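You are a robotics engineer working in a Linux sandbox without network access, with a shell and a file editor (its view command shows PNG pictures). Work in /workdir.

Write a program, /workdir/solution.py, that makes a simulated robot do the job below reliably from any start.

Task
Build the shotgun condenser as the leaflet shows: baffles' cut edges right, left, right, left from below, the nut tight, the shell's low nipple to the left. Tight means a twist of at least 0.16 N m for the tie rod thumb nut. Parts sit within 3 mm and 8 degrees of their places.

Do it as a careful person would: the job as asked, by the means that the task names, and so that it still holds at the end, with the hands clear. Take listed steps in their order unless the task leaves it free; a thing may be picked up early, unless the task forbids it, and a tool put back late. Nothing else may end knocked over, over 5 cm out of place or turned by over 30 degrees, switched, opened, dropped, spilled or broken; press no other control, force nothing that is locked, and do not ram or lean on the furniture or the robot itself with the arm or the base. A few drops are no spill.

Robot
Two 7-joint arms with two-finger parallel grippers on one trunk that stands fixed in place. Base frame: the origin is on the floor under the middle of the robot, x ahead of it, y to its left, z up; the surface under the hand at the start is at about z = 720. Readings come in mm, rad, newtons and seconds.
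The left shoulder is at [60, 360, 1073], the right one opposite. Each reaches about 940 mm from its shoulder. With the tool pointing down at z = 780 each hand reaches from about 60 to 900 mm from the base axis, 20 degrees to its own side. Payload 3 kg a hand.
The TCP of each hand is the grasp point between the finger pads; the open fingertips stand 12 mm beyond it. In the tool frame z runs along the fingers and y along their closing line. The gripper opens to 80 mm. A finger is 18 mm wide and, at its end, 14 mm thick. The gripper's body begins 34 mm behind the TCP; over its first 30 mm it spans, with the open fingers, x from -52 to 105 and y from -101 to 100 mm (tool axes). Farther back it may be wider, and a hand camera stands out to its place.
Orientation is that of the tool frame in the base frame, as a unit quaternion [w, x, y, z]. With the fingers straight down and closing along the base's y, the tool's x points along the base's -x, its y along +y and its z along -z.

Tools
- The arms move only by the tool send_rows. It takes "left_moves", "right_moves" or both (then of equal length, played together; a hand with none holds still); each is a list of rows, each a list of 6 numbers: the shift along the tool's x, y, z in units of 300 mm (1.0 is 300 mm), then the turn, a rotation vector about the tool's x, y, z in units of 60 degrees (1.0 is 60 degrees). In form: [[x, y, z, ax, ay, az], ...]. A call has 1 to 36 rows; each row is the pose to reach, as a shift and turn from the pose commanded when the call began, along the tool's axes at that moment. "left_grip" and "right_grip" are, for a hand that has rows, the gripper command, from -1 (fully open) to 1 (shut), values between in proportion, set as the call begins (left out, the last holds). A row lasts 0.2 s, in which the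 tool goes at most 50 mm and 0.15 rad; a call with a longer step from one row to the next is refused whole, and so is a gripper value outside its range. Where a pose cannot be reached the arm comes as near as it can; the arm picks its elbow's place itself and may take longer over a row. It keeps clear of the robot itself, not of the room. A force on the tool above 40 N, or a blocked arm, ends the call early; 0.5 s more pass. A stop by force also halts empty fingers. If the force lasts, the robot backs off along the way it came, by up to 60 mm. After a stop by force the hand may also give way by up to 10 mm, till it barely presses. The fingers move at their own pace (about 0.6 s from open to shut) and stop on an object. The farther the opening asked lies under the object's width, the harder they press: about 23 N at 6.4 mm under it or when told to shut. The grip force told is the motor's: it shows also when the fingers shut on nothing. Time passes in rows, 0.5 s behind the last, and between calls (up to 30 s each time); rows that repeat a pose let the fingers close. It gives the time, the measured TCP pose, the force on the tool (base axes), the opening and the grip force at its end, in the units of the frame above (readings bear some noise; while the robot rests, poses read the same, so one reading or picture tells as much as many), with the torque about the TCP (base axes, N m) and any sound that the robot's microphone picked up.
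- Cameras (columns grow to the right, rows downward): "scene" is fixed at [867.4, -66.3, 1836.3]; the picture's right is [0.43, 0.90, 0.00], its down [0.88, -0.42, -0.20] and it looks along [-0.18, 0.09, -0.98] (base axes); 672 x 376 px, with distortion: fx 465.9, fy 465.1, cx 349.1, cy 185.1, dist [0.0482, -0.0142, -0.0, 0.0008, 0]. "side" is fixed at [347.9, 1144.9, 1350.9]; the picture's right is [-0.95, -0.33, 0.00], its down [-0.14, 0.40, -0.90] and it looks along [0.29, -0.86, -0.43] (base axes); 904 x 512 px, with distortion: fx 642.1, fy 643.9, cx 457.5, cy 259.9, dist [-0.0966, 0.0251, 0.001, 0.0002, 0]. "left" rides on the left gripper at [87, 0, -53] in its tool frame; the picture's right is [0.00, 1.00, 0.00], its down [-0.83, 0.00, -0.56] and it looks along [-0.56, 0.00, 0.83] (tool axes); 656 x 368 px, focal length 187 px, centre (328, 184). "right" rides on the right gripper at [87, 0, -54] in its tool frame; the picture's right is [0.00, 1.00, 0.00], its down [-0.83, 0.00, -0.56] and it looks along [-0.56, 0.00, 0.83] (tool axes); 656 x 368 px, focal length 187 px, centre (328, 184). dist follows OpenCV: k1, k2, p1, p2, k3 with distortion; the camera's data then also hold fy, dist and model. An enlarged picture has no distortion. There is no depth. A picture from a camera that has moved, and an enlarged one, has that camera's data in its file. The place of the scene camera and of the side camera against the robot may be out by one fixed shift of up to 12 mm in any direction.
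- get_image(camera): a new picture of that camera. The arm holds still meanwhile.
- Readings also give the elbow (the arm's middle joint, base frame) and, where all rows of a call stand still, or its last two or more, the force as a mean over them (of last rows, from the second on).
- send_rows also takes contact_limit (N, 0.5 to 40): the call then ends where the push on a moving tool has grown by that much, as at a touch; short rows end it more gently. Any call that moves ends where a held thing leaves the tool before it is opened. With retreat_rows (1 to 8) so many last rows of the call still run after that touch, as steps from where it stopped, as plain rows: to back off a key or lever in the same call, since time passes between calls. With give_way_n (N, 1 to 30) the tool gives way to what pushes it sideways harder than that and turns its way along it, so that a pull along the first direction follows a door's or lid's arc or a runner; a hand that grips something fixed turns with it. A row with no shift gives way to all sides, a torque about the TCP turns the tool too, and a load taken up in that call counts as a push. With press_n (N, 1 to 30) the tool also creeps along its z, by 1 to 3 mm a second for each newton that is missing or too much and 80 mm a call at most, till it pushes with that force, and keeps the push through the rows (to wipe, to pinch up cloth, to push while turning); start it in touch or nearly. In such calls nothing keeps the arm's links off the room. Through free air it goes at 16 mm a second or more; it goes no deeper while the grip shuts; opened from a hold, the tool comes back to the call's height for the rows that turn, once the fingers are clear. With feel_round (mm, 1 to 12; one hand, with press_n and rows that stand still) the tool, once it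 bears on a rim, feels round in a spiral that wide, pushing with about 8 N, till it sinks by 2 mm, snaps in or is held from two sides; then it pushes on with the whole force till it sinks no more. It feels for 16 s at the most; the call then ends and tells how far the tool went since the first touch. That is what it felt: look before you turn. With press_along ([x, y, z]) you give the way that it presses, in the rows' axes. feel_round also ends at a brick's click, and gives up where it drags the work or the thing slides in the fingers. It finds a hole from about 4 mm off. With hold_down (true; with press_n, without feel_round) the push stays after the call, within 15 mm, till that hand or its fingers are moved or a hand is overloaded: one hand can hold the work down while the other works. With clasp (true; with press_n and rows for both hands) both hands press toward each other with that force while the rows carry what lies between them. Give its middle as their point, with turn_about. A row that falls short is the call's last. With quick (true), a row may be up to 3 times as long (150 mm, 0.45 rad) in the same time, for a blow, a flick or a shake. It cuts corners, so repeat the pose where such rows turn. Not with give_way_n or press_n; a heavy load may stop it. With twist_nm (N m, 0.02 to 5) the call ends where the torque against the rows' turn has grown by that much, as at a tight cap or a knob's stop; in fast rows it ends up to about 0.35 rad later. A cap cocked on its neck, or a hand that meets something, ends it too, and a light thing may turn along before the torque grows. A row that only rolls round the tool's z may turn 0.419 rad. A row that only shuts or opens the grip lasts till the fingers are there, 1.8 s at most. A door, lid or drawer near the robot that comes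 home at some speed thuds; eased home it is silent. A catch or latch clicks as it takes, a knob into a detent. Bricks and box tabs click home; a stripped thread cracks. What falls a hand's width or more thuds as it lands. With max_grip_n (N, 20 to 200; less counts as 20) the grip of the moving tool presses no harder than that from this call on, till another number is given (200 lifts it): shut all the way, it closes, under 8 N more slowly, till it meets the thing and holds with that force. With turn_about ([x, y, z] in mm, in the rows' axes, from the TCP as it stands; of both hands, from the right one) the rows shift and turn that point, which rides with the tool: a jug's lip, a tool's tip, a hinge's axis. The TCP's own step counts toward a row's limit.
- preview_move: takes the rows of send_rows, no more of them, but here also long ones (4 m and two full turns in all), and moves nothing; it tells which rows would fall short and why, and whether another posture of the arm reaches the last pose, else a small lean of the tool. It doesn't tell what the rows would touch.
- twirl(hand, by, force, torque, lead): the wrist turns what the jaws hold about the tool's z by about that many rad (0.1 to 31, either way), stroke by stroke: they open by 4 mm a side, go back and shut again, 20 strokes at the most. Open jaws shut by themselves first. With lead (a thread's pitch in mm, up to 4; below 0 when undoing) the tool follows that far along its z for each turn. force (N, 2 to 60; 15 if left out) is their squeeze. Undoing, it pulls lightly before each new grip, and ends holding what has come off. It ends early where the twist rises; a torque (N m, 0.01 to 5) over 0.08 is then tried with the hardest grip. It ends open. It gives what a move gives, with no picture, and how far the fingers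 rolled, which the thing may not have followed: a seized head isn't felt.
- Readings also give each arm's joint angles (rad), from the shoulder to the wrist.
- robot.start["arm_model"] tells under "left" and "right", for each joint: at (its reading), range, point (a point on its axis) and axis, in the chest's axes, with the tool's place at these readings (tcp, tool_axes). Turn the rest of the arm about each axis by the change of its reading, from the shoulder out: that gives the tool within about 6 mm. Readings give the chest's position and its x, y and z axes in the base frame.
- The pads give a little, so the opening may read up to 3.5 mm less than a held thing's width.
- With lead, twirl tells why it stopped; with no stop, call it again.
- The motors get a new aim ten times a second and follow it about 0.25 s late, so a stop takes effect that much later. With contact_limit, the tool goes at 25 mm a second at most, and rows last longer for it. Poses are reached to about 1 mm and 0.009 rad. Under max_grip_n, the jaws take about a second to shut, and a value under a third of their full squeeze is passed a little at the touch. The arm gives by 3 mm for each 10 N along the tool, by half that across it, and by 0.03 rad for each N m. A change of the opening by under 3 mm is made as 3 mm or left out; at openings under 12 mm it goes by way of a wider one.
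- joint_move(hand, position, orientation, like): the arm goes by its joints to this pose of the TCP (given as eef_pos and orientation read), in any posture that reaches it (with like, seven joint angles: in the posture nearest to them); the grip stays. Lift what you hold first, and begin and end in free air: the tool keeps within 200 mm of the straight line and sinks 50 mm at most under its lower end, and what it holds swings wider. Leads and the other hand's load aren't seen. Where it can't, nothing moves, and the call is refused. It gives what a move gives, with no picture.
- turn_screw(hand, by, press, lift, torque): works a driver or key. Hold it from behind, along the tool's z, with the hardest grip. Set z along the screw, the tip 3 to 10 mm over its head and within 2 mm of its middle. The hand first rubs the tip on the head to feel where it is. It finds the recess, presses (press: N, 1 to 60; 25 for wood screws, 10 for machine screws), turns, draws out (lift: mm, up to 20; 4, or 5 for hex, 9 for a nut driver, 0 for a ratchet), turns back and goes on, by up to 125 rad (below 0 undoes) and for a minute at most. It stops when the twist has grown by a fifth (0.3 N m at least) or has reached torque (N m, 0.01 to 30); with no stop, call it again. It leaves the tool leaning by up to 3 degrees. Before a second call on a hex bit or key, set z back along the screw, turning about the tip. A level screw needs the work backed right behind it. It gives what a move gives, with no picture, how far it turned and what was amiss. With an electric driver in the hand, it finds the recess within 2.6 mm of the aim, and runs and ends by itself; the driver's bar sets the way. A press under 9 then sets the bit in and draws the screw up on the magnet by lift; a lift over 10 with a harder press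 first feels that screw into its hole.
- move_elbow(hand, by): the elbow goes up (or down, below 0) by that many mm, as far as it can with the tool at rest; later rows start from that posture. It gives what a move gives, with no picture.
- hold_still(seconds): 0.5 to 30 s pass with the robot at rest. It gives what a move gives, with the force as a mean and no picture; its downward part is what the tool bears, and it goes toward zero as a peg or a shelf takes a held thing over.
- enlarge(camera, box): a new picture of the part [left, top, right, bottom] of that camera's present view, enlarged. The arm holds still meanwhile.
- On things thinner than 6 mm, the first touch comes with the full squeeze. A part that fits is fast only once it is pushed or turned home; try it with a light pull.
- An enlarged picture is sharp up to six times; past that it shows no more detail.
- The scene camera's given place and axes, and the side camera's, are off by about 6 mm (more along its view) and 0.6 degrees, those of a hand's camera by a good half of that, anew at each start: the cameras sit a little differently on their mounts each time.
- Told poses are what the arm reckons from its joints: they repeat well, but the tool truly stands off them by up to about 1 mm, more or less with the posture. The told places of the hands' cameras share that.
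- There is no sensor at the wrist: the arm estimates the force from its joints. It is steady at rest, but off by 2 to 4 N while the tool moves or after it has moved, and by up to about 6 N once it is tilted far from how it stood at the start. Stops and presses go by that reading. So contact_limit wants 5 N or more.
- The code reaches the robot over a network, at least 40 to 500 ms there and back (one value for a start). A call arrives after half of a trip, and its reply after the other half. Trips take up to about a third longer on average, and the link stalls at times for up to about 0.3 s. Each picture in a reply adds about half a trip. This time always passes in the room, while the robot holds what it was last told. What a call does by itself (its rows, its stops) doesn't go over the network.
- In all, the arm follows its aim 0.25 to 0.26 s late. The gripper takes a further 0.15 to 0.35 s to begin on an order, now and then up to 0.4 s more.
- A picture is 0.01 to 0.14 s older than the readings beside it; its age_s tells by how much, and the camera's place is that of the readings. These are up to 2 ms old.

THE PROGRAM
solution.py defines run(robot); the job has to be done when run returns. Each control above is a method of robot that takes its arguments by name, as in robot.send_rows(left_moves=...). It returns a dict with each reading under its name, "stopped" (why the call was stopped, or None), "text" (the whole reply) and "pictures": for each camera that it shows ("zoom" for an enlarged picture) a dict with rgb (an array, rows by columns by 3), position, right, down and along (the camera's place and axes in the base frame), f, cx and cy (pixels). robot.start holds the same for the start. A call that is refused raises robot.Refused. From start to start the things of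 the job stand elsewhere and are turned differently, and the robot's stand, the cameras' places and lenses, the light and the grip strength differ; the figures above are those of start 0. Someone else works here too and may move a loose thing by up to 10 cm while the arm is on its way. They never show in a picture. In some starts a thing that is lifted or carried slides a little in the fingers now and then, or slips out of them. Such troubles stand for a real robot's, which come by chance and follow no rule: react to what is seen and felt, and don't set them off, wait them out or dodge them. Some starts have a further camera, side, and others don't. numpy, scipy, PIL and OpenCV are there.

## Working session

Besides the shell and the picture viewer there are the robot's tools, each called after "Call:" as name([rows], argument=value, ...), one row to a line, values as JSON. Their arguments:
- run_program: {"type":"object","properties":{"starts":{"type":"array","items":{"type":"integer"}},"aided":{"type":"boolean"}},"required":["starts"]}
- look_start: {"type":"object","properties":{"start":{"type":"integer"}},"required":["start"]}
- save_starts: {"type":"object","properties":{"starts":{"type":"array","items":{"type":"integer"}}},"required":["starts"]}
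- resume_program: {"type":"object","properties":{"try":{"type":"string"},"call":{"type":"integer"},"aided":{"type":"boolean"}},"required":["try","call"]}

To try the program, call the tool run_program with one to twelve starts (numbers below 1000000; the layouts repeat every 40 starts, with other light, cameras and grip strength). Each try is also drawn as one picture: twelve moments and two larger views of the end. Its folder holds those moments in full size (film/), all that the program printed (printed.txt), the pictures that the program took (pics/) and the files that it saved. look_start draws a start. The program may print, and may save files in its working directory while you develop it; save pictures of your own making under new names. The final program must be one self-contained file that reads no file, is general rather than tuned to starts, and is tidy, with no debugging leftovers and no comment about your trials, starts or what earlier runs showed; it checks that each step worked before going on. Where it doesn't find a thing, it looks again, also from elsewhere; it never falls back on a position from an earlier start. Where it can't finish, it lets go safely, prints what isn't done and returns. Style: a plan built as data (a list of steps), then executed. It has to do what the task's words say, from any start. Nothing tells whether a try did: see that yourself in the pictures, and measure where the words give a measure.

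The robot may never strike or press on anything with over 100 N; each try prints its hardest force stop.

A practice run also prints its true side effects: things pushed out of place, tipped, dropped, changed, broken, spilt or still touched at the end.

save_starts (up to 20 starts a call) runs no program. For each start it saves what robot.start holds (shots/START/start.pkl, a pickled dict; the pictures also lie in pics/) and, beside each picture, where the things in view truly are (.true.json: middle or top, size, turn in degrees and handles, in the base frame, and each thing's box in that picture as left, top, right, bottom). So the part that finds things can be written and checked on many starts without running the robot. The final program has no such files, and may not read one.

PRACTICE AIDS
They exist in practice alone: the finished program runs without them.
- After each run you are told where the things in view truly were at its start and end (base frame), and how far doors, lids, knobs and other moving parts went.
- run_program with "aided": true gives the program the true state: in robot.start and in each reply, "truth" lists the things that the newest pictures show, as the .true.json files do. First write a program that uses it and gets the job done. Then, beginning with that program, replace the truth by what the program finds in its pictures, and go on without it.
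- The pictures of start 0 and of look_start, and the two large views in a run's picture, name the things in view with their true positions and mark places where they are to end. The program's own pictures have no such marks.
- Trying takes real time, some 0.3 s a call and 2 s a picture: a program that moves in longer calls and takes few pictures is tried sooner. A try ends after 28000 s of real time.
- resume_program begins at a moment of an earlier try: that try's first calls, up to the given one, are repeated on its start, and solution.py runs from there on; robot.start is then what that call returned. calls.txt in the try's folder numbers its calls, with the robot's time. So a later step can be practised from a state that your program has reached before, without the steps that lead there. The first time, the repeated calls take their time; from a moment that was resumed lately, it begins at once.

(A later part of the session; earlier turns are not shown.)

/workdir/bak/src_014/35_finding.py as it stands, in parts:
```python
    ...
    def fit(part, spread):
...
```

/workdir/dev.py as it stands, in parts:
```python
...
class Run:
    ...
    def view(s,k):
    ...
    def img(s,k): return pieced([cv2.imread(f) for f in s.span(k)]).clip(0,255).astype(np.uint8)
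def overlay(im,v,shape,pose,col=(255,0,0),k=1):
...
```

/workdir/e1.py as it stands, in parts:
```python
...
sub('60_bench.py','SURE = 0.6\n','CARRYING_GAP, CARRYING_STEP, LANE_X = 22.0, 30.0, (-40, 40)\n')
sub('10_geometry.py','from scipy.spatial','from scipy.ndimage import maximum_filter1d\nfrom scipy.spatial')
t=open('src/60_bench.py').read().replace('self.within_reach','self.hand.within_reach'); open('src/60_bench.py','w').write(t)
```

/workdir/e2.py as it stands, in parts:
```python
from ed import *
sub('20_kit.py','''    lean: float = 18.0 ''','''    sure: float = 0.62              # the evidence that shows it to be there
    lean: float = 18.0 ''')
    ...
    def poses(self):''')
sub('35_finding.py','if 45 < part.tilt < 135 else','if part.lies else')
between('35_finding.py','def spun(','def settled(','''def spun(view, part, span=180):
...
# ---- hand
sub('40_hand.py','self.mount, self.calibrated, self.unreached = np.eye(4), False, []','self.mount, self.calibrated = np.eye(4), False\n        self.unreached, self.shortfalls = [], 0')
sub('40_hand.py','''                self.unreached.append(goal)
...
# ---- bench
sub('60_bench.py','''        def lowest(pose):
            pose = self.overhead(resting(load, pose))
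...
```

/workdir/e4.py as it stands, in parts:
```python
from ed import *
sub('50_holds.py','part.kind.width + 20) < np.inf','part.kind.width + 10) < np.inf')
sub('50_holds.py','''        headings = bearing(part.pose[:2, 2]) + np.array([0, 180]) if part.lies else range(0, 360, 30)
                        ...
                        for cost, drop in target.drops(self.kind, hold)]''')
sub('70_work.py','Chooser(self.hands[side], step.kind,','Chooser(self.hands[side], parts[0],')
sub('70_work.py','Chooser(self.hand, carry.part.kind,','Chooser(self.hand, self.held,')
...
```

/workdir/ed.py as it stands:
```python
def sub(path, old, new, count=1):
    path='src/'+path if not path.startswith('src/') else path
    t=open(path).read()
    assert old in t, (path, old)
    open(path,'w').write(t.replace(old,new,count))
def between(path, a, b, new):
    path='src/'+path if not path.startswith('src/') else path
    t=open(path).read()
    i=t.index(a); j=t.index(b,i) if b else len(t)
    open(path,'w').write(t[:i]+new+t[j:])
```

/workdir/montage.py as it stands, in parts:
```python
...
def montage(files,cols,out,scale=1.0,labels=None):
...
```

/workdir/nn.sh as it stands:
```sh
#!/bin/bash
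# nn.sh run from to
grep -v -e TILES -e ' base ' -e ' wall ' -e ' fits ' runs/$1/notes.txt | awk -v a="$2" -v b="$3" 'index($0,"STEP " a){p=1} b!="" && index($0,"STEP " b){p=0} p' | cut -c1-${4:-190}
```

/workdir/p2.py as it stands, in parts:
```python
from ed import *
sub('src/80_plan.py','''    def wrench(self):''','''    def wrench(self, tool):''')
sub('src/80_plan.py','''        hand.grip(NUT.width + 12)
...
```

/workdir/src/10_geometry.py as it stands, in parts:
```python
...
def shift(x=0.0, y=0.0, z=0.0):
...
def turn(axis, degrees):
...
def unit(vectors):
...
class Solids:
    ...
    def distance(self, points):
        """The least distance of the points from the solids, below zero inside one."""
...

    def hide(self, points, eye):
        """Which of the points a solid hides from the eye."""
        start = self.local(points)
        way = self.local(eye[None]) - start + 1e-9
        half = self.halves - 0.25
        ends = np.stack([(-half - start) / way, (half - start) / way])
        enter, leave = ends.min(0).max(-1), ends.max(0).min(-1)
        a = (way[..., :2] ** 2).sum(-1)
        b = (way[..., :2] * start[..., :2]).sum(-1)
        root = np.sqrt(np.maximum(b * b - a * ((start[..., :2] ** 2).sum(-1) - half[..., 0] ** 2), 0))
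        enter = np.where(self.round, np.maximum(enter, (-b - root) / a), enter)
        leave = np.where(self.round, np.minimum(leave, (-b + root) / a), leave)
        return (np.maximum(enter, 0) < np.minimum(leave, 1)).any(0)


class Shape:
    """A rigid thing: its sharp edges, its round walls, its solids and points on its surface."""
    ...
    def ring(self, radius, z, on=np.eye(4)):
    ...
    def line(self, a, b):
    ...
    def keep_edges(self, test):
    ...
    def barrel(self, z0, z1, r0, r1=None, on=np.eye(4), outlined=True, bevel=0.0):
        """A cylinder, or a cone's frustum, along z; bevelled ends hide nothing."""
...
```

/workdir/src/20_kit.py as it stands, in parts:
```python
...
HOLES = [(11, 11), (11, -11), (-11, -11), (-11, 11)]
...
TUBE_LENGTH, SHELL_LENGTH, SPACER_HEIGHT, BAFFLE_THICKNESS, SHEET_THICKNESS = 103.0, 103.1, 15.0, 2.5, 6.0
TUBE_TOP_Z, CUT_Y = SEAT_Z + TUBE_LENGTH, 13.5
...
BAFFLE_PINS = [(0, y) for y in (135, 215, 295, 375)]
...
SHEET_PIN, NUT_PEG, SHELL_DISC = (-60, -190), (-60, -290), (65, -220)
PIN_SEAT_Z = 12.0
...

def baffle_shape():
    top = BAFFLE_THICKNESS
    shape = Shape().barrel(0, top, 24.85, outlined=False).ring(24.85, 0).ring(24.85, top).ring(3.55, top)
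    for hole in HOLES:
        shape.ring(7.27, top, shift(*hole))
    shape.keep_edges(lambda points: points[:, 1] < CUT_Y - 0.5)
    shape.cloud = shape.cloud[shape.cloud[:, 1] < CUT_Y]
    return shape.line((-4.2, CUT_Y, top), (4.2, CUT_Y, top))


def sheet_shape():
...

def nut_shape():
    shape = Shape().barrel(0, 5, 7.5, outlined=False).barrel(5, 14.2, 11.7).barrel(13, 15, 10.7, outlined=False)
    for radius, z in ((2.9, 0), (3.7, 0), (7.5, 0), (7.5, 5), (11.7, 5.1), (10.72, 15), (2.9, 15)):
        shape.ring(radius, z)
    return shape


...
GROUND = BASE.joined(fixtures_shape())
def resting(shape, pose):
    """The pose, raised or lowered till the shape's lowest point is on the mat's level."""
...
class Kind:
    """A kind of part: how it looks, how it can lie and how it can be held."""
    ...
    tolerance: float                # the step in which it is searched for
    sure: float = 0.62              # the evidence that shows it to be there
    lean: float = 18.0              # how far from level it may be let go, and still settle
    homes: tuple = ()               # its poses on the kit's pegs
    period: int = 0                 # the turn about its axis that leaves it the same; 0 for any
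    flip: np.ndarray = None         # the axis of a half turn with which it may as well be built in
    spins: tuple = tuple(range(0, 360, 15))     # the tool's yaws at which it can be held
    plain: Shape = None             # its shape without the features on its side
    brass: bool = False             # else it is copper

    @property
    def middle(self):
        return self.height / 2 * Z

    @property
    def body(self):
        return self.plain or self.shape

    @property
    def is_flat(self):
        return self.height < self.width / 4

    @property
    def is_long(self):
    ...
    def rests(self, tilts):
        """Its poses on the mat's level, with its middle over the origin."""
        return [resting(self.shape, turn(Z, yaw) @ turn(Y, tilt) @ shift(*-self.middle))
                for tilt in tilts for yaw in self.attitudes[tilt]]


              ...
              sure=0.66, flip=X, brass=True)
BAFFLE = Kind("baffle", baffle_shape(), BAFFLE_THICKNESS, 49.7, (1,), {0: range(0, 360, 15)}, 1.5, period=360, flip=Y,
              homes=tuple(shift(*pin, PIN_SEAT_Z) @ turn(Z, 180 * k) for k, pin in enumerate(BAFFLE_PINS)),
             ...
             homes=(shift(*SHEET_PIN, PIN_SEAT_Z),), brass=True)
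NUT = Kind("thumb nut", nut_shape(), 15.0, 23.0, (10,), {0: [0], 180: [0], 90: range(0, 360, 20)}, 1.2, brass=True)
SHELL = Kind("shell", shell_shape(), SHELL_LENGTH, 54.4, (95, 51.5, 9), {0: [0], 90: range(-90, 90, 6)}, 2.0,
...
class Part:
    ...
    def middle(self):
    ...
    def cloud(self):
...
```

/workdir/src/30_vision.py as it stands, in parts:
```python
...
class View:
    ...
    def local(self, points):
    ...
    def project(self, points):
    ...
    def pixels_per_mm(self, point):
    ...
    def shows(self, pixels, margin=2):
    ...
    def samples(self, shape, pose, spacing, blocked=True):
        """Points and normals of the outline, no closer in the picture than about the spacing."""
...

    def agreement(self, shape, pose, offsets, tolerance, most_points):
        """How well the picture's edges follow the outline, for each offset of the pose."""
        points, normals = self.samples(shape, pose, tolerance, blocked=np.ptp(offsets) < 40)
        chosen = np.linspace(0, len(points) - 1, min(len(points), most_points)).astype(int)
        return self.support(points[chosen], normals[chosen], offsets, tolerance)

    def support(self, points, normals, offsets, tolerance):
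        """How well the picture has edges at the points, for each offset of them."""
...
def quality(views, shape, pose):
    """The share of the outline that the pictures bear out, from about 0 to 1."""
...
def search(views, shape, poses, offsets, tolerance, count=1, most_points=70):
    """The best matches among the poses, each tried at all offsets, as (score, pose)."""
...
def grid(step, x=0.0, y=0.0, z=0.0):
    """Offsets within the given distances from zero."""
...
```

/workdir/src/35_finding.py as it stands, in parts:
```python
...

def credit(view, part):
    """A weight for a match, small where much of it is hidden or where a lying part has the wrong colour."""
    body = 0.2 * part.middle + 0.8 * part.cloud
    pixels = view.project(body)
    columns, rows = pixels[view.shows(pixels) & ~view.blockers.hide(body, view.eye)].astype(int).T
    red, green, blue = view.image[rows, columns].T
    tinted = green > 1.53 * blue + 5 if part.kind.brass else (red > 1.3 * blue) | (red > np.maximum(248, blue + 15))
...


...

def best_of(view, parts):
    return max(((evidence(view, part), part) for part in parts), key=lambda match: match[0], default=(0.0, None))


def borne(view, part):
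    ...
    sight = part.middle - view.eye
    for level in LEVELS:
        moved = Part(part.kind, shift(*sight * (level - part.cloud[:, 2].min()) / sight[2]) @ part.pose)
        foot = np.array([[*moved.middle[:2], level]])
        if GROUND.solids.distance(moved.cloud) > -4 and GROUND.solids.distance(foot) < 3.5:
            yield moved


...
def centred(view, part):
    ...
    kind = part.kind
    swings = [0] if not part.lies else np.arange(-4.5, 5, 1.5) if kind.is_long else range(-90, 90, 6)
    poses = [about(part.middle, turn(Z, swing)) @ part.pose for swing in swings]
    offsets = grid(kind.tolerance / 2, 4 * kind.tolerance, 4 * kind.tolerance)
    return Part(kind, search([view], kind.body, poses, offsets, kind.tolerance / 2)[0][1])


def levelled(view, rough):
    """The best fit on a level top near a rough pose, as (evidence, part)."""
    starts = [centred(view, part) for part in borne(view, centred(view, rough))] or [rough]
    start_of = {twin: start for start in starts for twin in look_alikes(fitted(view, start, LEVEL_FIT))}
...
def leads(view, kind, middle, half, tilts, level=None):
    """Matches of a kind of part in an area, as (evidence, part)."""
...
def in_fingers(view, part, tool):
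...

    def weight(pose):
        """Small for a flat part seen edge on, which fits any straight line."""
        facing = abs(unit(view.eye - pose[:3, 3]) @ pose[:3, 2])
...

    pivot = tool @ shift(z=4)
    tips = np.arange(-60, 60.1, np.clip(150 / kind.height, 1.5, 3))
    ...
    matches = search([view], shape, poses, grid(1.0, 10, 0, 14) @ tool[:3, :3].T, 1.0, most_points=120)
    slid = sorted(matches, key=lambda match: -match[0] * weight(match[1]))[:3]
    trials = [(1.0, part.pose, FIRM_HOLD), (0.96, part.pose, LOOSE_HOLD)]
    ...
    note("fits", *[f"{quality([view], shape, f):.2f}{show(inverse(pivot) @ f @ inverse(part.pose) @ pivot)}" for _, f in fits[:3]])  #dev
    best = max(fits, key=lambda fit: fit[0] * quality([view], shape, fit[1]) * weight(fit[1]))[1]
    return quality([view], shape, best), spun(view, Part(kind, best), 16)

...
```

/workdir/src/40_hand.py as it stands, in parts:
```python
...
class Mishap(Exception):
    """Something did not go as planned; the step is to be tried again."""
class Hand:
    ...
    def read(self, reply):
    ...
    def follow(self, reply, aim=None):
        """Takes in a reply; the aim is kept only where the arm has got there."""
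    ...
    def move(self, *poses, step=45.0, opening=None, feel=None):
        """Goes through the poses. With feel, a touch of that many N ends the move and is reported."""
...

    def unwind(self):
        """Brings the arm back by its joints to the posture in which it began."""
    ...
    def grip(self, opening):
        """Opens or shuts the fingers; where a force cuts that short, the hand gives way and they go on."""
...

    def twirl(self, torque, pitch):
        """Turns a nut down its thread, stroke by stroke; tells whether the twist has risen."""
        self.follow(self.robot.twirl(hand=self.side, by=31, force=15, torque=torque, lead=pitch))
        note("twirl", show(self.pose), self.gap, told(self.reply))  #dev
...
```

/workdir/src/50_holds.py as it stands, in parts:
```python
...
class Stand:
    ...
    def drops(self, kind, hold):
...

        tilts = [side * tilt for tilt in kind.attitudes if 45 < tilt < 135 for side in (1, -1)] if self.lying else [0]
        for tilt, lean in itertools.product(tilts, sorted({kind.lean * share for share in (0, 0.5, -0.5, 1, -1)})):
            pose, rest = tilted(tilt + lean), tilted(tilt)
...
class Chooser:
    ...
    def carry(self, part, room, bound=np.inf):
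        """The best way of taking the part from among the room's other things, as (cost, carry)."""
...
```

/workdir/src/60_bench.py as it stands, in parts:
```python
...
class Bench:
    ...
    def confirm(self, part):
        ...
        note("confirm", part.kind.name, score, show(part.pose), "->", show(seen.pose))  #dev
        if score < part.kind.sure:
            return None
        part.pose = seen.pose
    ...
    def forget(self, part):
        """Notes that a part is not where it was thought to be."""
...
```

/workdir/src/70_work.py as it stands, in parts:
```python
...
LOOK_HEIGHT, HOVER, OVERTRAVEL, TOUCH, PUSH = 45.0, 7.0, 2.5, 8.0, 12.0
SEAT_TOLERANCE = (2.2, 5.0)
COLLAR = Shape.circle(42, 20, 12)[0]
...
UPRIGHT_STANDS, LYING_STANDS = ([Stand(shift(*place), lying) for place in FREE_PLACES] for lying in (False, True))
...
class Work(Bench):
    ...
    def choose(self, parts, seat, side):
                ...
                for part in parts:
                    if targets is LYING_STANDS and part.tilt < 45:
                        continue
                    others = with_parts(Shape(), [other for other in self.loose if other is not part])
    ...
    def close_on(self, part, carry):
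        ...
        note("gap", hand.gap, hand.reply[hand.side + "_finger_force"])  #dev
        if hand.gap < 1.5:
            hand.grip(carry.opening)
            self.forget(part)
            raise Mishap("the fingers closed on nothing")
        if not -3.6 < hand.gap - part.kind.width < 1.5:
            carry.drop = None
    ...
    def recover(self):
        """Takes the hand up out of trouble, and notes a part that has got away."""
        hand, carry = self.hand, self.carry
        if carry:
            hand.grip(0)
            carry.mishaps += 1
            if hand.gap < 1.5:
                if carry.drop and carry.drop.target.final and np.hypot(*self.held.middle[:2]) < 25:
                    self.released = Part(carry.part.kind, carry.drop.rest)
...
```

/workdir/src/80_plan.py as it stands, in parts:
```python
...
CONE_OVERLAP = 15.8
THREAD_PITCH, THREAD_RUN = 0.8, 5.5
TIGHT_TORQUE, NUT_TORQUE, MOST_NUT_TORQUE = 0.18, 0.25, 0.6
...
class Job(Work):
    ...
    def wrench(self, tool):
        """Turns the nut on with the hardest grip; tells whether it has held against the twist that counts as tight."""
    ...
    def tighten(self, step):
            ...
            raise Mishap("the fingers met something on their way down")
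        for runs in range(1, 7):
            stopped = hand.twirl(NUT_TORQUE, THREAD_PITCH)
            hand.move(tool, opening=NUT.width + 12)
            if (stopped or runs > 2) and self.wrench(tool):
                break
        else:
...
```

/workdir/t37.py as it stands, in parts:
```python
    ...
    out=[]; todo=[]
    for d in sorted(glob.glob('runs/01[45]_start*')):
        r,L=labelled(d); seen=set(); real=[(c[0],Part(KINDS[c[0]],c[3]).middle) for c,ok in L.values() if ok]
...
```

```bash
cd /workdir && python3 t28.py 019/7:152 019/7:204 019/7:218 019/7:222 019/7:231 019/7:153; ./nn.sh 019_start7 "baffle 3" "hands" 200 | grep -v "confirm baffle 0\.[0-3]" | head -90
```

```text
 705.4 c400 p182 STEP baffle 3, cut edge right
 705.4 c400 p182 choose 57.92 left [-0.0 60.9 16.0 0.0 -0.0 -179.2] pick [-75.00 36.00 -0.00] hold [0.00 0.00 16.00] 36 open 61.64 GRAB
 712.8 c402 p183 confirm baffle 0.83 [-0.0 60.9 16.0 0.0 -0.0 -179.2] -> [0.6 60.3 16.0 0.0 0.0 -179.5]
 717.8 c403 p183 TOLD send_rows ["stopped in row 10 (left hand): the force on the tool changed by as much as was asked; the commanded pose now lies on the row's line, as far along as t"]
 717.8 c403 p183 STOP send_rows stopped in row 10 (left hand): the force on the tool changed by as muc
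 717.8 c403 p183 floor -0.28 [1.1, 1.3, 0.9]
 719.6 c404 p183 gap 48.8 22.3
 730.4 c406 p183 STOP send_rows stopped in row 17 (left hand): the force on the tool changed by as muc
 737.6 c410 p184 confirm baffle 0.95 [-124.8 -230.4 -0.9 -0.1 1.0 -179.2] -> [-125.6 -229.7 0.2 -0.1 1.0 -178.9]
 737.6 c410 p184 choose 113.08 right [-125.6 -229.7 0.2 -0.1 1.0 -178.9] pick [-74.00 -1.00 0.00] hold [0.00 0.00 12.90] 0 open 61.7 drop [-75.00 -0.00 0.00] [0.00 0.00 125.00] seat 0
 744.4 c411 p184 SHORT [-259.1 592.7 318.5 -0.5 179.8 0.2] [-256.1 593.1 316.6 0.5 -180.0 0.0] 0 [-0.108, -0.66, -0.159, 2.74, -0.11, 1.061, -0.18]
 747.9 c413 p185 confirm baffle 0.8 [-125.6 -229.7 0.2 -0.1 1.0 -178.9] -> [-126.6 -229.5 0.2 -0.1 1.0 -179.1]
 753.8 c414 p185 TOLD send_rows ["stopped in row 10 (right hand): the force on the tool changed by as much as was asked; the commanded pose now lies on the row's line, as far along as "]
 753.8 c414 p185 STOP send_rows stopped in row 10 (right hand): the force on the tool changed by as mu
 753.8 c414 p185 floor -1.19 [2.8, 1.2, 3.3]
 755.4 c415 p185 gap 48.8 22.0
 755.4 c415 p185 convey [52, 52, 52, 52, 52, 52, 52, 104, 120, 121, 121, 121, 173, 178, 178, 178, 178]
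 761.2 c419 p186 twist 0.87 -0.51
 761.2 c419 p186 miss [0.85 0.77 7.12] [-0.71 -0.26 -0.26]
 767.2 c420 p186 lowered 0.0 [0.8, 0.4, 2.0]
 770.3 c425 p187 seat 0.81[-0.1 -0.4 -0.1 -0.0 -0.0 0.1] 0.81[-0.1 -0.4 -0.1 -0.0 -0.0 0.1]
 770.3 c425 p187 STEP spacer 4
 770.3 c425 p187 choose 8.95 left [-92.6 439.5 -12.0 0.0 -0.0 0.0] pick [-90.00 -0.00 0.00] hold [0.00 0.00 17.00] 0 open 26.4 drop [0.00 -0.00 0.00] [0.00 0.00 140.50] seat 0
 780.3 c428 p188 confirm spacer 0.85 [-92.6 439.5 -12.0 0.0 -0.0 0.0] -> [-91.9 438.3 -12.0 0.0 0.0 0.0]
 784.6 c430 p188 gap 14.7 22.0
 784.6 c430 p188 convey [38, 38, 39, 48, 48, 48, 48, 48, 48, 48, 48, 48, 48, 111, 129, 137, 168, 176, 182, 182, 182, 182]
 791.8 c431 p188 SHORT [0.0 0.0 182.5 0.0 -180.0 -0.0] [1.0 1.3 179.4 -0.0 -179.9 -0.2] 0 [0.956, 0.92, -0.387, 1.131, 0.337, 1.154, 0.567]
 791.8 c434 p189 miss [1.60 1.25 4.51] [0.54 1.45 0.64]
 794.2 c438 p190 miss [-0.32 -0.22 0.84] [0.32 -0.24 0.35]
 798.1 c439 p190 lowered 0.0 [-0.1, -0.1, -1.1]
 798.1 c441 p191 still held 0.84
 801.7 c446 p192 seat 0.75[-0.1 -0.1 0.4 -0.0 0.1 0.0] 0.75[-0.1 -0.1 0.4 -0.0 0.1 0.0]
 801.7 c446 p192 STEP baffle 4, cut edge left
 805.1 c460 p205 leads baffle [0] [(0.46, [0, -1, 49]), (0.41, [-1, -1, 49]), (0.39, [-15, 15, 23])]
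 805.1 c460 p205 leads baffle [] []
 839.0 c462 p206 confirm spacer 0.88 [67.4 426.4 -12.0 0.0 -0.0 0.0] -> [61.0 419.9 0.0 0.0 -0.0 -0.0]
 839.0 c462 p206 REVIEW moved []
 841.6 c476 p219 leads baffle [0] [(0.38, [-14, 22, 23])]
 841.6 c476 p219 leads baffle [] []
 880.9 c477 p219 SHORT [-90.0 -25.0 260.0 0.0 180.0 0.0] [-89.4 -25.9 257.0 -0.2 -180.0 -0.7] 0 [1.133, 0.653, -0.412, 1.386, 0.269, 1.164, 0.682]
 880.9 c490 p232 leads baffle [0] [(0.46, [-2, 0, 49])]
 880.9 c490 p232 leads baffle [] []
 915.5 c498 p239 leads baffle [0] [(0.47, [-16, 0, 49]), (0.46, [-6, 0, 49]), (0.38, [-16, 0, 49]), (0.38, [-1, 0, 49])]
 915.5 c500 p241 leads baffle [] []
 944.0 c505 p245 leads baffle [0] []
 944.0 c505 p245 leads baffle [] []
 957.7 c509 p248 leads baffle [0] []
 957.7 c509 p248 leads baffle [] []
 970.7 c515 p252 leads baffle [0] []
 970.7 c515 p252 leads baffle [] []
 984.9 c524 p260 leads baffle [0] [(0.41, [-59, -190, 17]), (0.41, [-59, -190, 17])]
 984.9 c524 p260 leads baffle [] []
1009.3 c532 p267 leads baffle [0] [(0.44, [0, 0, 49]), (0.38, [0, 0, 49]), (0.38, [0, 0, 49])]
1009.3 c532 p267 leads baffle [] []
1028.6 c537 p271 leads baffle [0] []
1028.6 c537 p271 leads baffle [] []
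1045.5 c542 p274 leads baffle [0] []
1045.5 c542 p274 leads baffle [] []
1059.2 c548 p278 leads baffle [0] []
1059.2 c548 p278 leads baffle [] []
1074.5 c557 p286 leads baffle [0] [(0.4, [-60, -190, 17])]
1074.5 c557 p286 leads baffle [] []
1098.8 c565 p293 leads baffle [0] [(0.47, [1, 0, 49]), (0.45, [-1, -2, 49]), (0.38, [-22, -6, 23])]
1098.8 c565 p293 leads baffle [] []
1118.2 c570 p297 leads baffle [0] []
1118.2 c570 p297 leads baffle [] []
1135.0 c575 p300 leads baffle [0] []
1135.0 c575 p300 leads baffle [] []
1150.3 c581 p304 leads baffle [0] []
1150.3 c581 p304 leads baffle [] []
1164.6 c590 p312 leads baffle [0] [(0.43, [-63, -201, 7]), (0.41, [-60, -195, 1])]
1164.6 c592 p314 leads baffle [] []
1164.6 c592 p314 MISHAP no baffle is to be seen
1204.5 c608 p327 leads baffle [0] [(0.45, [0, -1, 49]), (0.42, [-1, -1, 49]), (0.4, [-20, 8, 23]), (0.39, [-1, -2, 49])]
1204.5 c608 p327 leads baffle [] []
1239.5 c610 p328 confirm spacer 0.87 [61.0 419.9 0.0 0.0 -0.0 -0.0] -> [60.7 418.9 0.0 0.0 -0.0 -0.0]
1239.5 c610 p328 REVIEW moved []
1242.1 c624 p341 leads baffle [0] [(0.39, [-19, 14, 23])]
1242.1 c624 p341 leads baffle [] []
1281.5 c638 p354 leads baffle [0] [(0.4, [0, 0, 49])]
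1281.5 c638 p354 leads baffle [] []
1318.1 c646 p361 leads baffle [0] [(0.45, [-17, 0, 49]), (0.42, [-16, 1, 49]), (0.38, [-16, 0, 49])]
1318.1 c649 p364 leads baffle [] []
1353.7 c654 p368 leads baffle [0] []
1353.7 c654 p368 leads baffle [] []
1367.1 c658 p371 leads baffle [0] []
1367.1 c658 p371 leads baffle [] []
1380.2 c664 p375 leads baffle [0] []
1380.2 c664 p375 leads baffle [] []
1393.3 c673 p383 leads baffle [0] [(0.42, [-61, -192, 23]), (0.41, [-60, -192, 23])]
```

View /workdir/v/a.png

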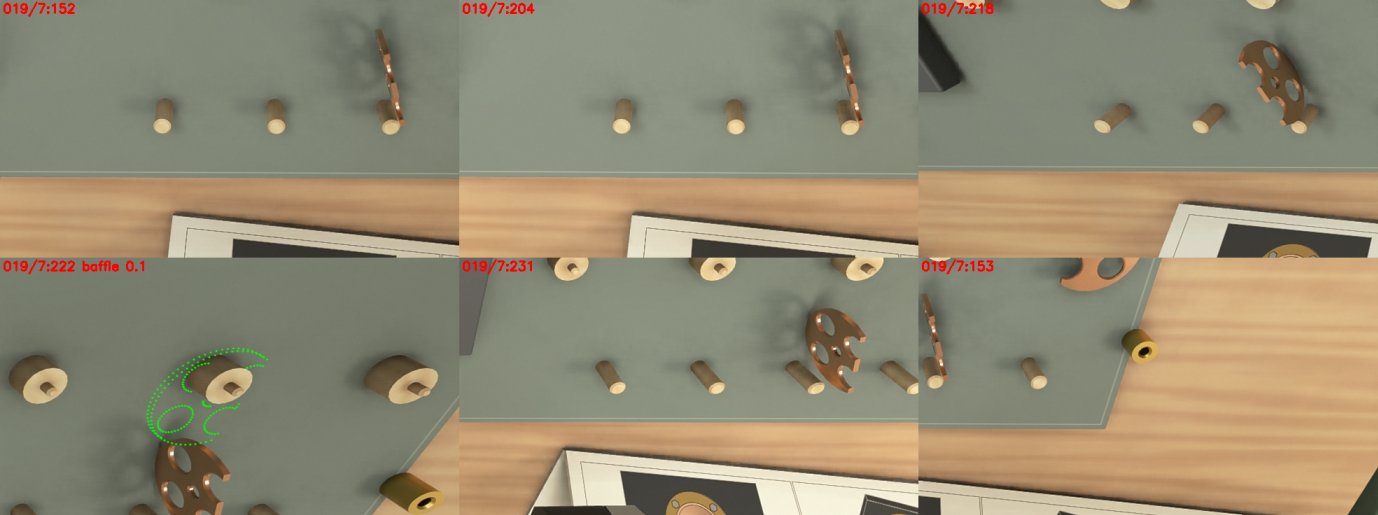

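```bash
cd /workdir && cat > p3.py <<'EOF'
from ed import *
# flat parts on their rims
sub('20_kit.py','''    brass: bool = False             # else it is copper
''','''    brass: bool = False             # else it is copper
    rolls: tuple = (0,)             # the turns about its axis that look different when it is on its side
''')
sub('20_kit.py','''        return [resting(self.shape, turn(Z, yaw) @ turn(Y, tilt) @ shift(*-self.middle))
                for tilt in tilts for yaw in self.attitudes[tilt]]''','''        return [resting(self.shape, turn(Z, yaw) @ turn(Y, tilt) @ turn(Z, roll) @ shift(*-self.middle))
                for tilt in tilts for yaw in self.attitudes[tilt] for roll in (self.rolls if tilt else (0,))]''')
between('20_kit.py','BAFFLE = Kind(','NUT = Kind(','''ON_RIM = {90: range(0, 360, 12), 66: range(0, 360, 20)}
BAFFLE = Kind("baffle", baffle_shape(), BAFFLE_THICKNESS, 49.7, (1,), {0: range(0, 360, 15), **ON_RIM}, 1.5,
              homes=tuple(shift(*pin, PIN_SEAT_Z) @ turn(Z, 180 * k) for k, pin in enumerate(BAFFLE_PINS)),
              period=360, flip=Y, spins=(75, 90, 105, 255, 270, 285), rolls=(45, 90, 135, 270))
SHEET = Kind("tube sheet", sheet_shape(), SHEET_THICKNESS, 49.7, (4,), {0: range(0, 90, 15), **ON_RIM}, 1.5,
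             homes=(shift(*SHEET_PIN, PIN_SEAT_Z),), period=90, flip=X, brass=True, rolls=(0, 30, 60))
''')
sub('35_finding.py','''    offsets = grid(kind.tolerance / 2, 4 * kind.tolerance, 4 * kind.tolerance)
    return Part(kind, search([view], kind.body, poses, offsets, kind.tolerance / 2)[0][1])
''','''    offsets = grid(kind.tolerance / 2, 4 * kind.tolerance, 4 * kind.tolerance)
    best = search([view], kind.body, poses, offsets, kind.tolerance / 2)[0][1]
    if part.lies and kind.is_flat:
        poses = [best @ turn(Z, roll) for roll in range(0, kind.period, 6)]
        best = search([view], kind.body, poses, offsets, kind.tolerance / 2)[0][1]
    return Part(kind, best)
''')
sub('50_holds.py','''        tilts = [side * tilt for tilt in kind.attitudes if 45 < tilt < 135 for side in (1, -1)] if self.lying else [0]
''','''        on_side = [side * tilt for tilt in kind.attitudes if 45 < tilt < 135 and not kind.is_flat for side in (1, -1)]
        tilts = on_side if self.lying else [0]
''')
EOF
python3 p3.py && cat > t47.py <<'EOF'
from t28 import *
r=Run('runs/019_start7'); P=np.array([48,295,22.])
ks=[k for k in range(150,len(r.log)) if r.log[k]['side']=='left']
out=[]
for k in ks:
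    try: v=r.view(k)
    except Exception: continue
    if v.shows(v.project(P[None]),40)[0] and v.local(P)[2]>50: out.append((k,round(v.pixels_per_mm(P),1),v.eye.round()))
seen=set(); ims=[];lab=[]
for k,ppm,eye in out:
    key=(tuple((eye/20).round()),round(ppm))
    if key in seen: continue
    seen.add(key); v=r.view(k); t=time.time()
    L=sorted(leads(v,BAFFLE,P[:2]+(13,-17),(50,50),[90,66]),key=lambda m:-m[0])
    print(k,ppm,eye,round(time.time()-t,1),[(round(s,2),p.middle.round().tolist(),round(p.tilt)) for s,p in L[:4]],flush=True)
    im=r.img(k).copy()
    if L: overlay(im,v,BAFFLE.body,L[0][1].pose,(0,255,0))
    ims.append(im); lab.append(f'{k} {L[0][0]:.2f}' if L else str(k))
montage(ims[:12],3,'v/a.png',0.7,lab[:12])
EOF
python3 t47.py
```

```text
152 2.9 [-134.  216.  350.] 8.4 [(0.63, [47.0, 295.0, 25.0], 90), (0.62, [39.0, 292.0, 25.0], 90), (0.62, [39.0, 292.0, 25.0], 90), (0.54, [43.0, 294.0, 25.0], 90)]
218 2.5 [-105.  457.  311.] 7.0 [(0.8, [46.0, 294.0, 25.0], 90), (0.79, [46.0, 294.0, 25.0], 90), (0.79, [46.0, 294.0, 25.0], 90), (0.38, [118.0, 272.0, 23.0], 66)]
231 2.5 [-174.  -24.  308.] 6.8 [(0.81, [46.0, 294.0, 25.0], 90), (0.81, [46.0, 294.0, 25.0], 90), (0.81, [46.0, 294.0, 25.0], 90), (0.81, [46.0, 294.0, 25.0], 90)]
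273 1.6 [-144.  762.  311.] 7.7 [(0.73, [47.0, 291.0, 25.0], 90), (0.59, [119.0, 277.0, 11.0], 66), (0.57, [120.0, 245.0, 11.0], 66), (0.56, [46.0, 296.0, 23.0], 66)]
353 2.5 [-174.  -24.  310.] 7.0 [(0.83, [47.0, 294.0, 25.0], 90), (0.83, [47.0, 294.0, 25.0], 90), (0.83, [47.0, 294.0, 25.0], 90), (0.83, [47.0, 294.0, 25.0], 90)]
```

View /workdir/v/a.png

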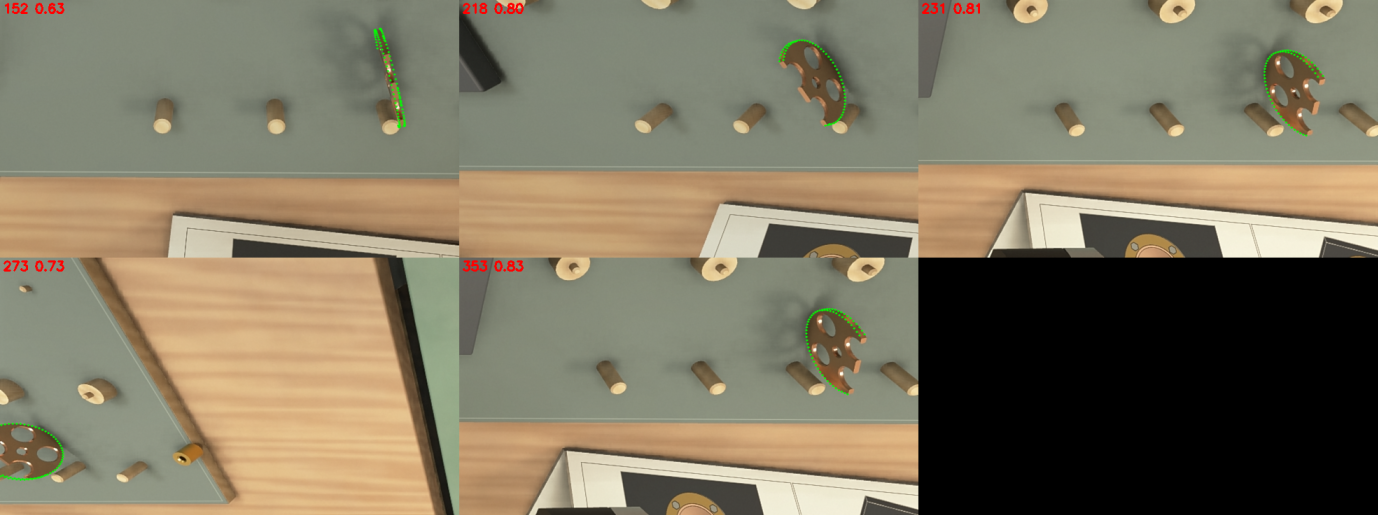

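```bash
cd /workdir && (cp ev0.pkl ev0_old.pkl; cp ev1.pkl ev1_old.pkl); cat > p3.py <<'EOF'
from ed import *
between('20_kit.py','def baffle_shape','def nut_shape','''def disc_shape(thickness, rod_hole, tube_hole):
    shape = Shape().barrel(0, thickness, 24.85, outlined=False)
    for z in (0, thickness):
        shape.ring(24.85, z).ring(rod_hole, z)
        for hole in HOLES:
            shape.ring(tube_hole, z, shift(*hole))
    return shape


def baffle_shape():
    shape = disc_shape(BAFFLE_THICKNESS, 3.55, 7.27).keep_edges(lambda points: points[:, 1] < CUT_Y - 0.5)
    shape.cloud = shape.cloud[shape.cloud[:, 1] < CUT_Y]
    return shape.line((-4.2, CUT_Y, BAFFLE_THICKNESS), (4.2, CUT_Y, BAFFLE_THICKNESS))


''')
sub('20_kit.py','ON_RIM = {90: range(0, 360, 12), 66: range(0, 360, 20)}','ON_RIM = {90: range(0, 180, 10), 66: range(0, 360, 20)}')
sub('20_kit.py','''SHEET = Kind("tube sheet", sheet_shape(), SHEET_THICKNESS, 49.7, (4,), {0: range(0, 90, 15), **ON_RIM}, 1.5,
             homes=(shift(*SHEET_PIN, PIN_SEAT_Z),), period=90, flip=X, brass=True, rolls=(0, 30, 60))''',
'''SHEET = Kind("tube sheet", disc_shape(SHEET_THICKNESS, 3.9, 7.65), SHEET_THICKNESS, 49.7, (4,),
             {0: range(0, 90, 15), **ON_RIM}, 1.5, homes=(shift(*SHEET_PIN, PIN_SEAT_Z),),
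             period=90, flip=X, brass=True, rolls=(0, 30, 60))''')
sub('20_kit.py','''    @property
    def ground_gap(self):''','''    @property
    def is_on_rim(self):
        return self.kind.is_flat and abs(self.tilt - 90) < 12

    @property
    def ground_gap(self):''')
sub('70_work.py','''                    if targets is LYING_STANDS and part.tilt < 45:
''','''                    if (targets is LYING_STANDS and part.tilt < 45) or (part.is_on_rim and not targets):
''')
sub('10_geometry.py','''    def hide(self, points, eye):
        """Which of the points a solid hides from the eye."""
''','''    def crossed(self, points, eye):
        """For each solid, which of the points it hides from the eye."""
''')
sub('10_geometry.py','''        return (np.maximum(enter, 0) < np.minimum(leave, 1)).any(0)
''','''        return np.maximum(enter, 0) < np.minimum(leave, 1)

    def hide(self, points, eye):
        return self.crossed(points, eye).any(0)
''')
sub('30_vision.py','''    def agreement(self, shape, pose, offsets, tolerance, most_points):''','''    def unexplained(self, points, normals):
        """The edge points that do not coincide with the outline of a known thing behind them."""
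        behind, aside = points + 50 * unit(points - self.eye), 1.1 * normals @ self.camera[:3, :2].T
        own = (self.blockers.crossed(behind + aside, self.eye) == self.blockers.crossed(behind - aside, self.eye)).all(0)
        return points[own], normals[own]

    def agreement(self, shape, pose, offsets, tolerance, most_points):''')
between('35_finding.py','def credit','def best_of','''def facing(view, part):
    """A weight that is small for a flat part seen edge on, which fits any straight line."""
    cosine = abs(unit(view.eye - part.middle) @ part.pose[:3, 2])
    return np.sqrt(min(1.0, cosine / 0.3)) if part.kind.is_flat else 1.0


def credit(view, part):
    """A weight for a match, small where much of it is hidden or where a lying part has the wrong colour."""
    body = 0.2 * part.middle + 0.8 * part.cloud
    pixels = view.project(body)
    columns, rows = pixels[view.shows(pixels) & ~view.blockers.hide(body, view.eye)].astype(int).T
    red, green, blue = view.image[rows, columns].T
    tinted = green > 1.53 * blue + 5 if part.kind.brass else (red > 1.3 * blue) | (red > np.maximum(248, blue + 15))
    colour = min(1.0, 3 * tinted.sum() / max(len(red), 1)) if part.lies else 1.0
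    return min(1.0, 2.5 * len(red) / len(body)) * colour * facing(view, part)


def evidence(view, part):
    """How surely the picture shows the part, from about 0 to 1; neither its ends nor its sides are enough."""
    body, pose = part.kind.body, part.pose
    whole, own = view.samples(body, pose, 2.0, blocked=False), view.unexplained(*view.samples(body, pose, 2.0))
    score = min(quality([view], body, pose), float(view.support(*own, np.zeros((1, 3)), 0.25)[0]))
    return score * min(1.0, len(own[0]) / (0.55 * len(whole[0]) + 1)) * credit(view, part)


''')
sub('35_finding.py','''        foot = np.array([[*moved.middle[:2], level]])
        if GROUND.solids.distance(moved.cloud) > -4 and GROUND.solids.distance(foot) < 3.5:
''','''        feet = moved.cloud if part.lies and part.kind.is_long else np.array([[*moved.middle[:2], level]])
        if GROUND.solids.distance(moved.cloud) > -4 and GROUND.solids.distance(feet) < 3.5:
''')
between('35_finding.py','''
    def weight(pose):''','''    pivot = tool @ shift(z=4)''','')
sub('35_finding.py','-match[0] * weight(match[1]))','-match[0] * facing(view, Part(kind, match[1])))')
sub('35_finding.py','* weight(fit[1]))[1]','* facing(view, Part(kind, fit[1])))[1]')
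EOF
python3 p3.py && sed -n '/^def in_fingers/,/^def bundle/p' src/35_finding.py && python3 t47.py; grep -h " gap " runs/01*/notes.txt | awk '$5<8{print $5}' | sort -n | uniq -c | tr '\n' ';'
```

```text
def in_fingers(view, part, tool):
    """The best fit of a held part, as (quality, part); it may have slid or tipped between the pads."""
    kind, shape = part.kind, part.kind.body
    pivot = tool @ shift(z=4)
    tips = np.arange(-60, 60.1, np.clip(150 / kind.height, 1.5, 3))
    poses = [pivot @ turn(Y, tip) @ inverse(pivot) @ part.pose for tip in tips]
    matches = search([view], shape, poses, grid(1.0, 10, 0, 14) @ tool[:3, :3].T, 1.0, most_points=120)
    slid = sorted(matches, key=lambda match: -match[0] * facing(view, Part(kind, match[1])))[:3]
    trials = [(1.0, part.pose, FIRM_HOLD), (0.96, part.pose, LOOSE_HOLD)]
    trials += [(0.87, pose, LOOSE_HOLD) for _, pose in slid]
    fits = [(odds, refine([view], shape, pose, spread, pivot)) for odds, pose, spread in trials]
    note("fits", *[f"{quality([view], shape, f):.2f}{show(inverse(pivot) @ f @ inverse(part.pose) @ pivot)}" for _, f in fits[:3]])  #dev
    best = max(fits, key=lambda fit: fit[0] * quality([view], shape, fit[1]) * facing(view, Part(kind, fit[1])))[1]
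    return quality([view], shape, best), spun(view, Part(kind, best), 16)


def bundle_twist(view, base):
152 2.9 [-134.  216.  350.] 14.6 [(np.float64(0.35), [119.0, 321.0, 11.0], 66), (np.float64(0.34), [119.0, 278.0, 11.0], 66), (np.float64(0.33), [119.0, 291.0, 11.0], 66), (np.float64(0.31), [117.0, 296.0, 11.0], 66)]
218 2.5 [-105.  457.  311.] 14.3 [(np.float64(0.66), [46.0, 294.0, 25.0], 90), (np.float64(0.36), [119.0, 224.0, 11.0], 66), (np.float64(0.34), [120.0, 313.0, 11.0], 66), (np.float64(0.32), [120.0, 311.0, 11.0], 66)]
231 2.5 [-174.  -24.  308.] 14.7 [(np.float64(0.76), [46.0, 294.0, 25.0], 90), (np.float64(0.37), [120.0, 302.0, 6.0], 66), (np.float64(0.37), [149.0, 242.0, 10.0], 66), (np.float64(0.35), [122.0, 307.0, 5.0], 66)]
273 1.6 [-144.  762.  311.] 11.3 [(np.float64(0.66), [46.0, 291.0, 25.0], 90), (np.float64(0.31), [111.0, 322.0, 23.0], 66), (np.float64(0.29), [109.0, 265.0, 23.0], 66), (np.float64(0.29), [109.0, 265.0, 23.0], 66)]
353 2.5 [-174.  -24.  310.] 15.4 [(np.float64(0.77), [47.0, 294.0, 25.0], 90), (np.float64(0.35), [117.0, 276.0, 11.0], 66), (np.float64(0.26), [110.0, 346.0, 20.0], 66), (np.float64(0.26), [135.0, 253.0, 23.0], 66)]
      3 0.0;      1 0.5;      1 0.56;      1 0.59;      1 0.61;      1 0.62;      2 0.63;      6 0.64;      2 0.65;      5 0.66;      3 0.69;      1 0.7;      1 0.71;      2 0.73;      4 0.75;      2 0.76;      4 0.77;      3 0.78;      1 0.79;      1 0.8;      5 0.82;      3 0.83;      4 0.84;      2 0.85;      3 0.86;      5 0.87;      2 0.89;      6 0.9;      1 0.91;      1 4.6;
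```

View /workdir/v/a.png

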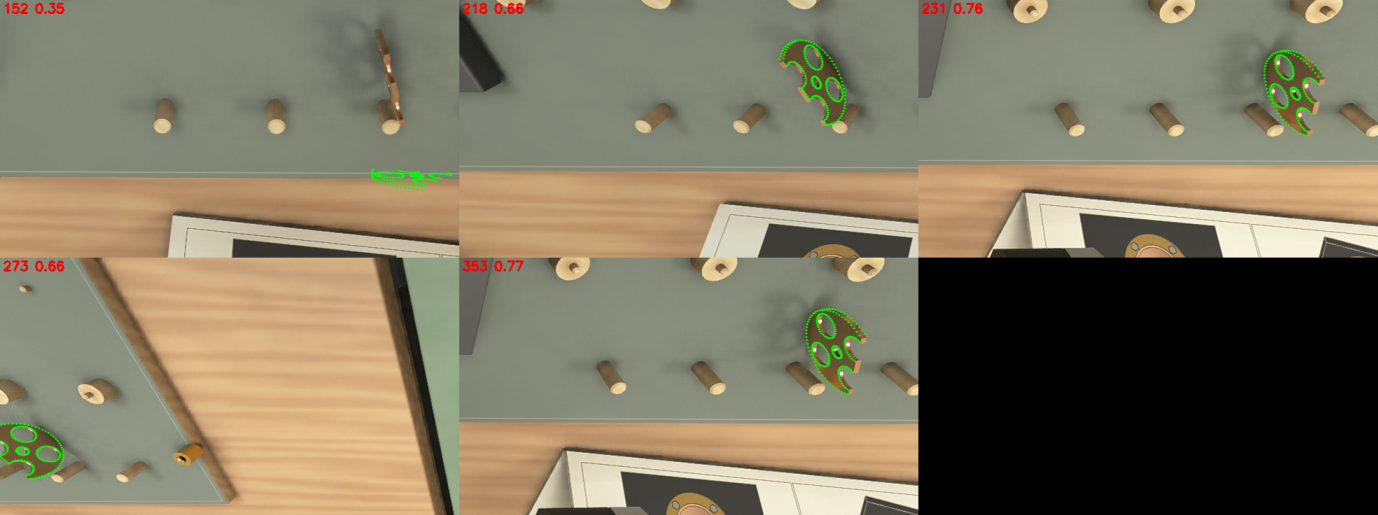

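```bash
cd /workdir && python3 - <<'EOF'
from ed import *
sub('35_finding.py','''    swings = [0] if not part.lies else np.arange(-4.5, 5, 1.5) if kind.is_long else range(-90, 90, 6)
''','''    swing_range = np.arange(-4.5, 5, 1.5) if kind.is_long else range(-12, 13, 4) if kind.is_flat else range(-90, 90, 6)
    swings = swing_range if part.lies else [0]
''')
EOF
sed -i "s#runs/01\[45\]_start\*#runs/01[4569]_start*#" t37.py && (timeout 570 python3 -c "
import sys; sys.argv=['x','0']
import re
t=open('t37.py').read().replace('    for d,r,k,c,ok,real in todo[int(sys.argv[1])::2]:','    import collections; print(collections.Counter((c[0],ok) for d,r,k,c,ok,real in todo)); sys.exit()\n    for d,r,k,c,ok,real in todo:')
exec(t)")
```

```text
845
Counter({('spacer', False): 210, ('tube', False): 147, ('tube', True): 117, ('baffle', True): 116, ('shell', True): 91, ('cone', True): 47, ('spacer', True): 41, ('thumb nut', True): 40, ('thumb nut', False): 23, ('baffle', False): 5, ('tube sheet', False): 3, ('shell', False): 3, ('cone', False): 1, ('tube sheet', True): 1})
```

```bash
cd /workdir && (OMP_NUM_THREADS=1 nohup python3 t37.py 0 > o1.txt 2>&1 &) ; (OMP_NUM_THREADS=1 nohup python3 t37.py 1 > o2.txt 2>&1 &) ; sleep 560; cat o1.txt o2.txt; ls -la ev?.pkl
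```

```text
-rw-r--r-- 1 agent agent 51967 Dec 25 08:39 ev0.pkl
-rw-r--r-- 1 agent agent 51871 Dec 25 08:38 ev1.pkl
```

```bash
cd /workdir && cat > p3.py <<'EOF'
from ed import *
sub('40_hand.py','''    def unwind(self):''','''    def pause(self):
        """Reads anew how the arm stands; tells whether the fingers squeeze."""
        self.follow(self.robot.hold_still(seconds=0.5), self.aim)
        return self.reply[f"{self.side}_finger_force"] > 3

    def unwind(self):''')
sub('40_hand.py','''    def twirl(self, torque, pitch):
        """Turns a nut down its thread, stroke by stroke; tells whether the twist has risen."""
        self.follow(self.robot.twirl(hand=self.side, by=31, force=15, torque=torque, lead=pitch))''','''    def twirl(self, radians, torque, pitch):
        """Turns a nut down its thread, stroke by stroke; tells whether the twist has risen."""
        self.follow(self.robot.twirl(hand=self.side, by=radians, force=15, torque=torque, lead=pitch))''')
sub('80_plan.py','THREAD_PITCH, THREAD_RUN = 0.8, 5.5','THREAD_PITCH, THREAD_RUN, TWIRL_RADIANS = 0.8, 5.5, 7.5')
sub('80_plan.py','''        for runs in range(1, 7):
            stopped = hand.twirl(NUT_TORQUE, THREAD_PITCH)
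            hand.move(tool, opening=NUT.width + 12)
            if (stopped or runs > 2) and self.wrench(tool):
''','''        for turns in np.arange(1, 15) * TWIRL_RADIANS / (2 * np.pi):
            stopped = hand.twirl(TWIRL_RADIANS, NUT_TORQUE, THREAD_PITCH)
            hand.move(tool, opening=NUT.width + 12)
            if (stopped or turns * THREAD_PITCH > THREAD_RUN + 1) and self.wrench(tool):
''')
sub('70_work.py','''        hand, carry = self.hand, self.carry
        if carry:
            hand.grip(0)
''','''        hand, carry = self.hand, self.carry
        if hand.pause() and not carry:
            hand.grip(hand.gap + 12)
        if carry:
            hand.grip(0)
''')
sub('70_work.py','''        if hand.gap < 1.5:
            hand.grip(carry.opening)
            self.forget(part)
            raise Mishap("the fingers closed on nothing")
        if not -3.6 < hand.gap - part.kind.width < 1.5:''','''        if hand.gap < max(1.5, min(part.kind.width, part.kind.height) - PAD_GIVE):
            hand.grip(carry.opening)
            self.forget(part)
            raise Mishap(f"the fingers have missed the {part.kind.name}")
        if not -PAD_GIVE < hand.gap - part.kind.width < 1.5:''')
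sub('70_work.py','SEAT_TOLERANCE = (2.2, 5.0)','PAD_GIVE, SEAT_TOLERANCE = 3.6, (2.2, 5.0)')
sub('60_bench.py','''        if score < part.kind.sure:
''','''        if score < part.kind.sure - 0.12 * (part.lies and part in self.loose):
''')
EOF
python3 p3.py; sleep 300; cat o1.txt o2.txt; ls -la ev?.pkl
```

```text
845
-rw-r--r-- 1 agent agent 51967 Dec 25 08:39 ev0.pkl
-rw-r--r-- 1 agent agent 86689 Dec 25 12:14 ev1.pkl
```

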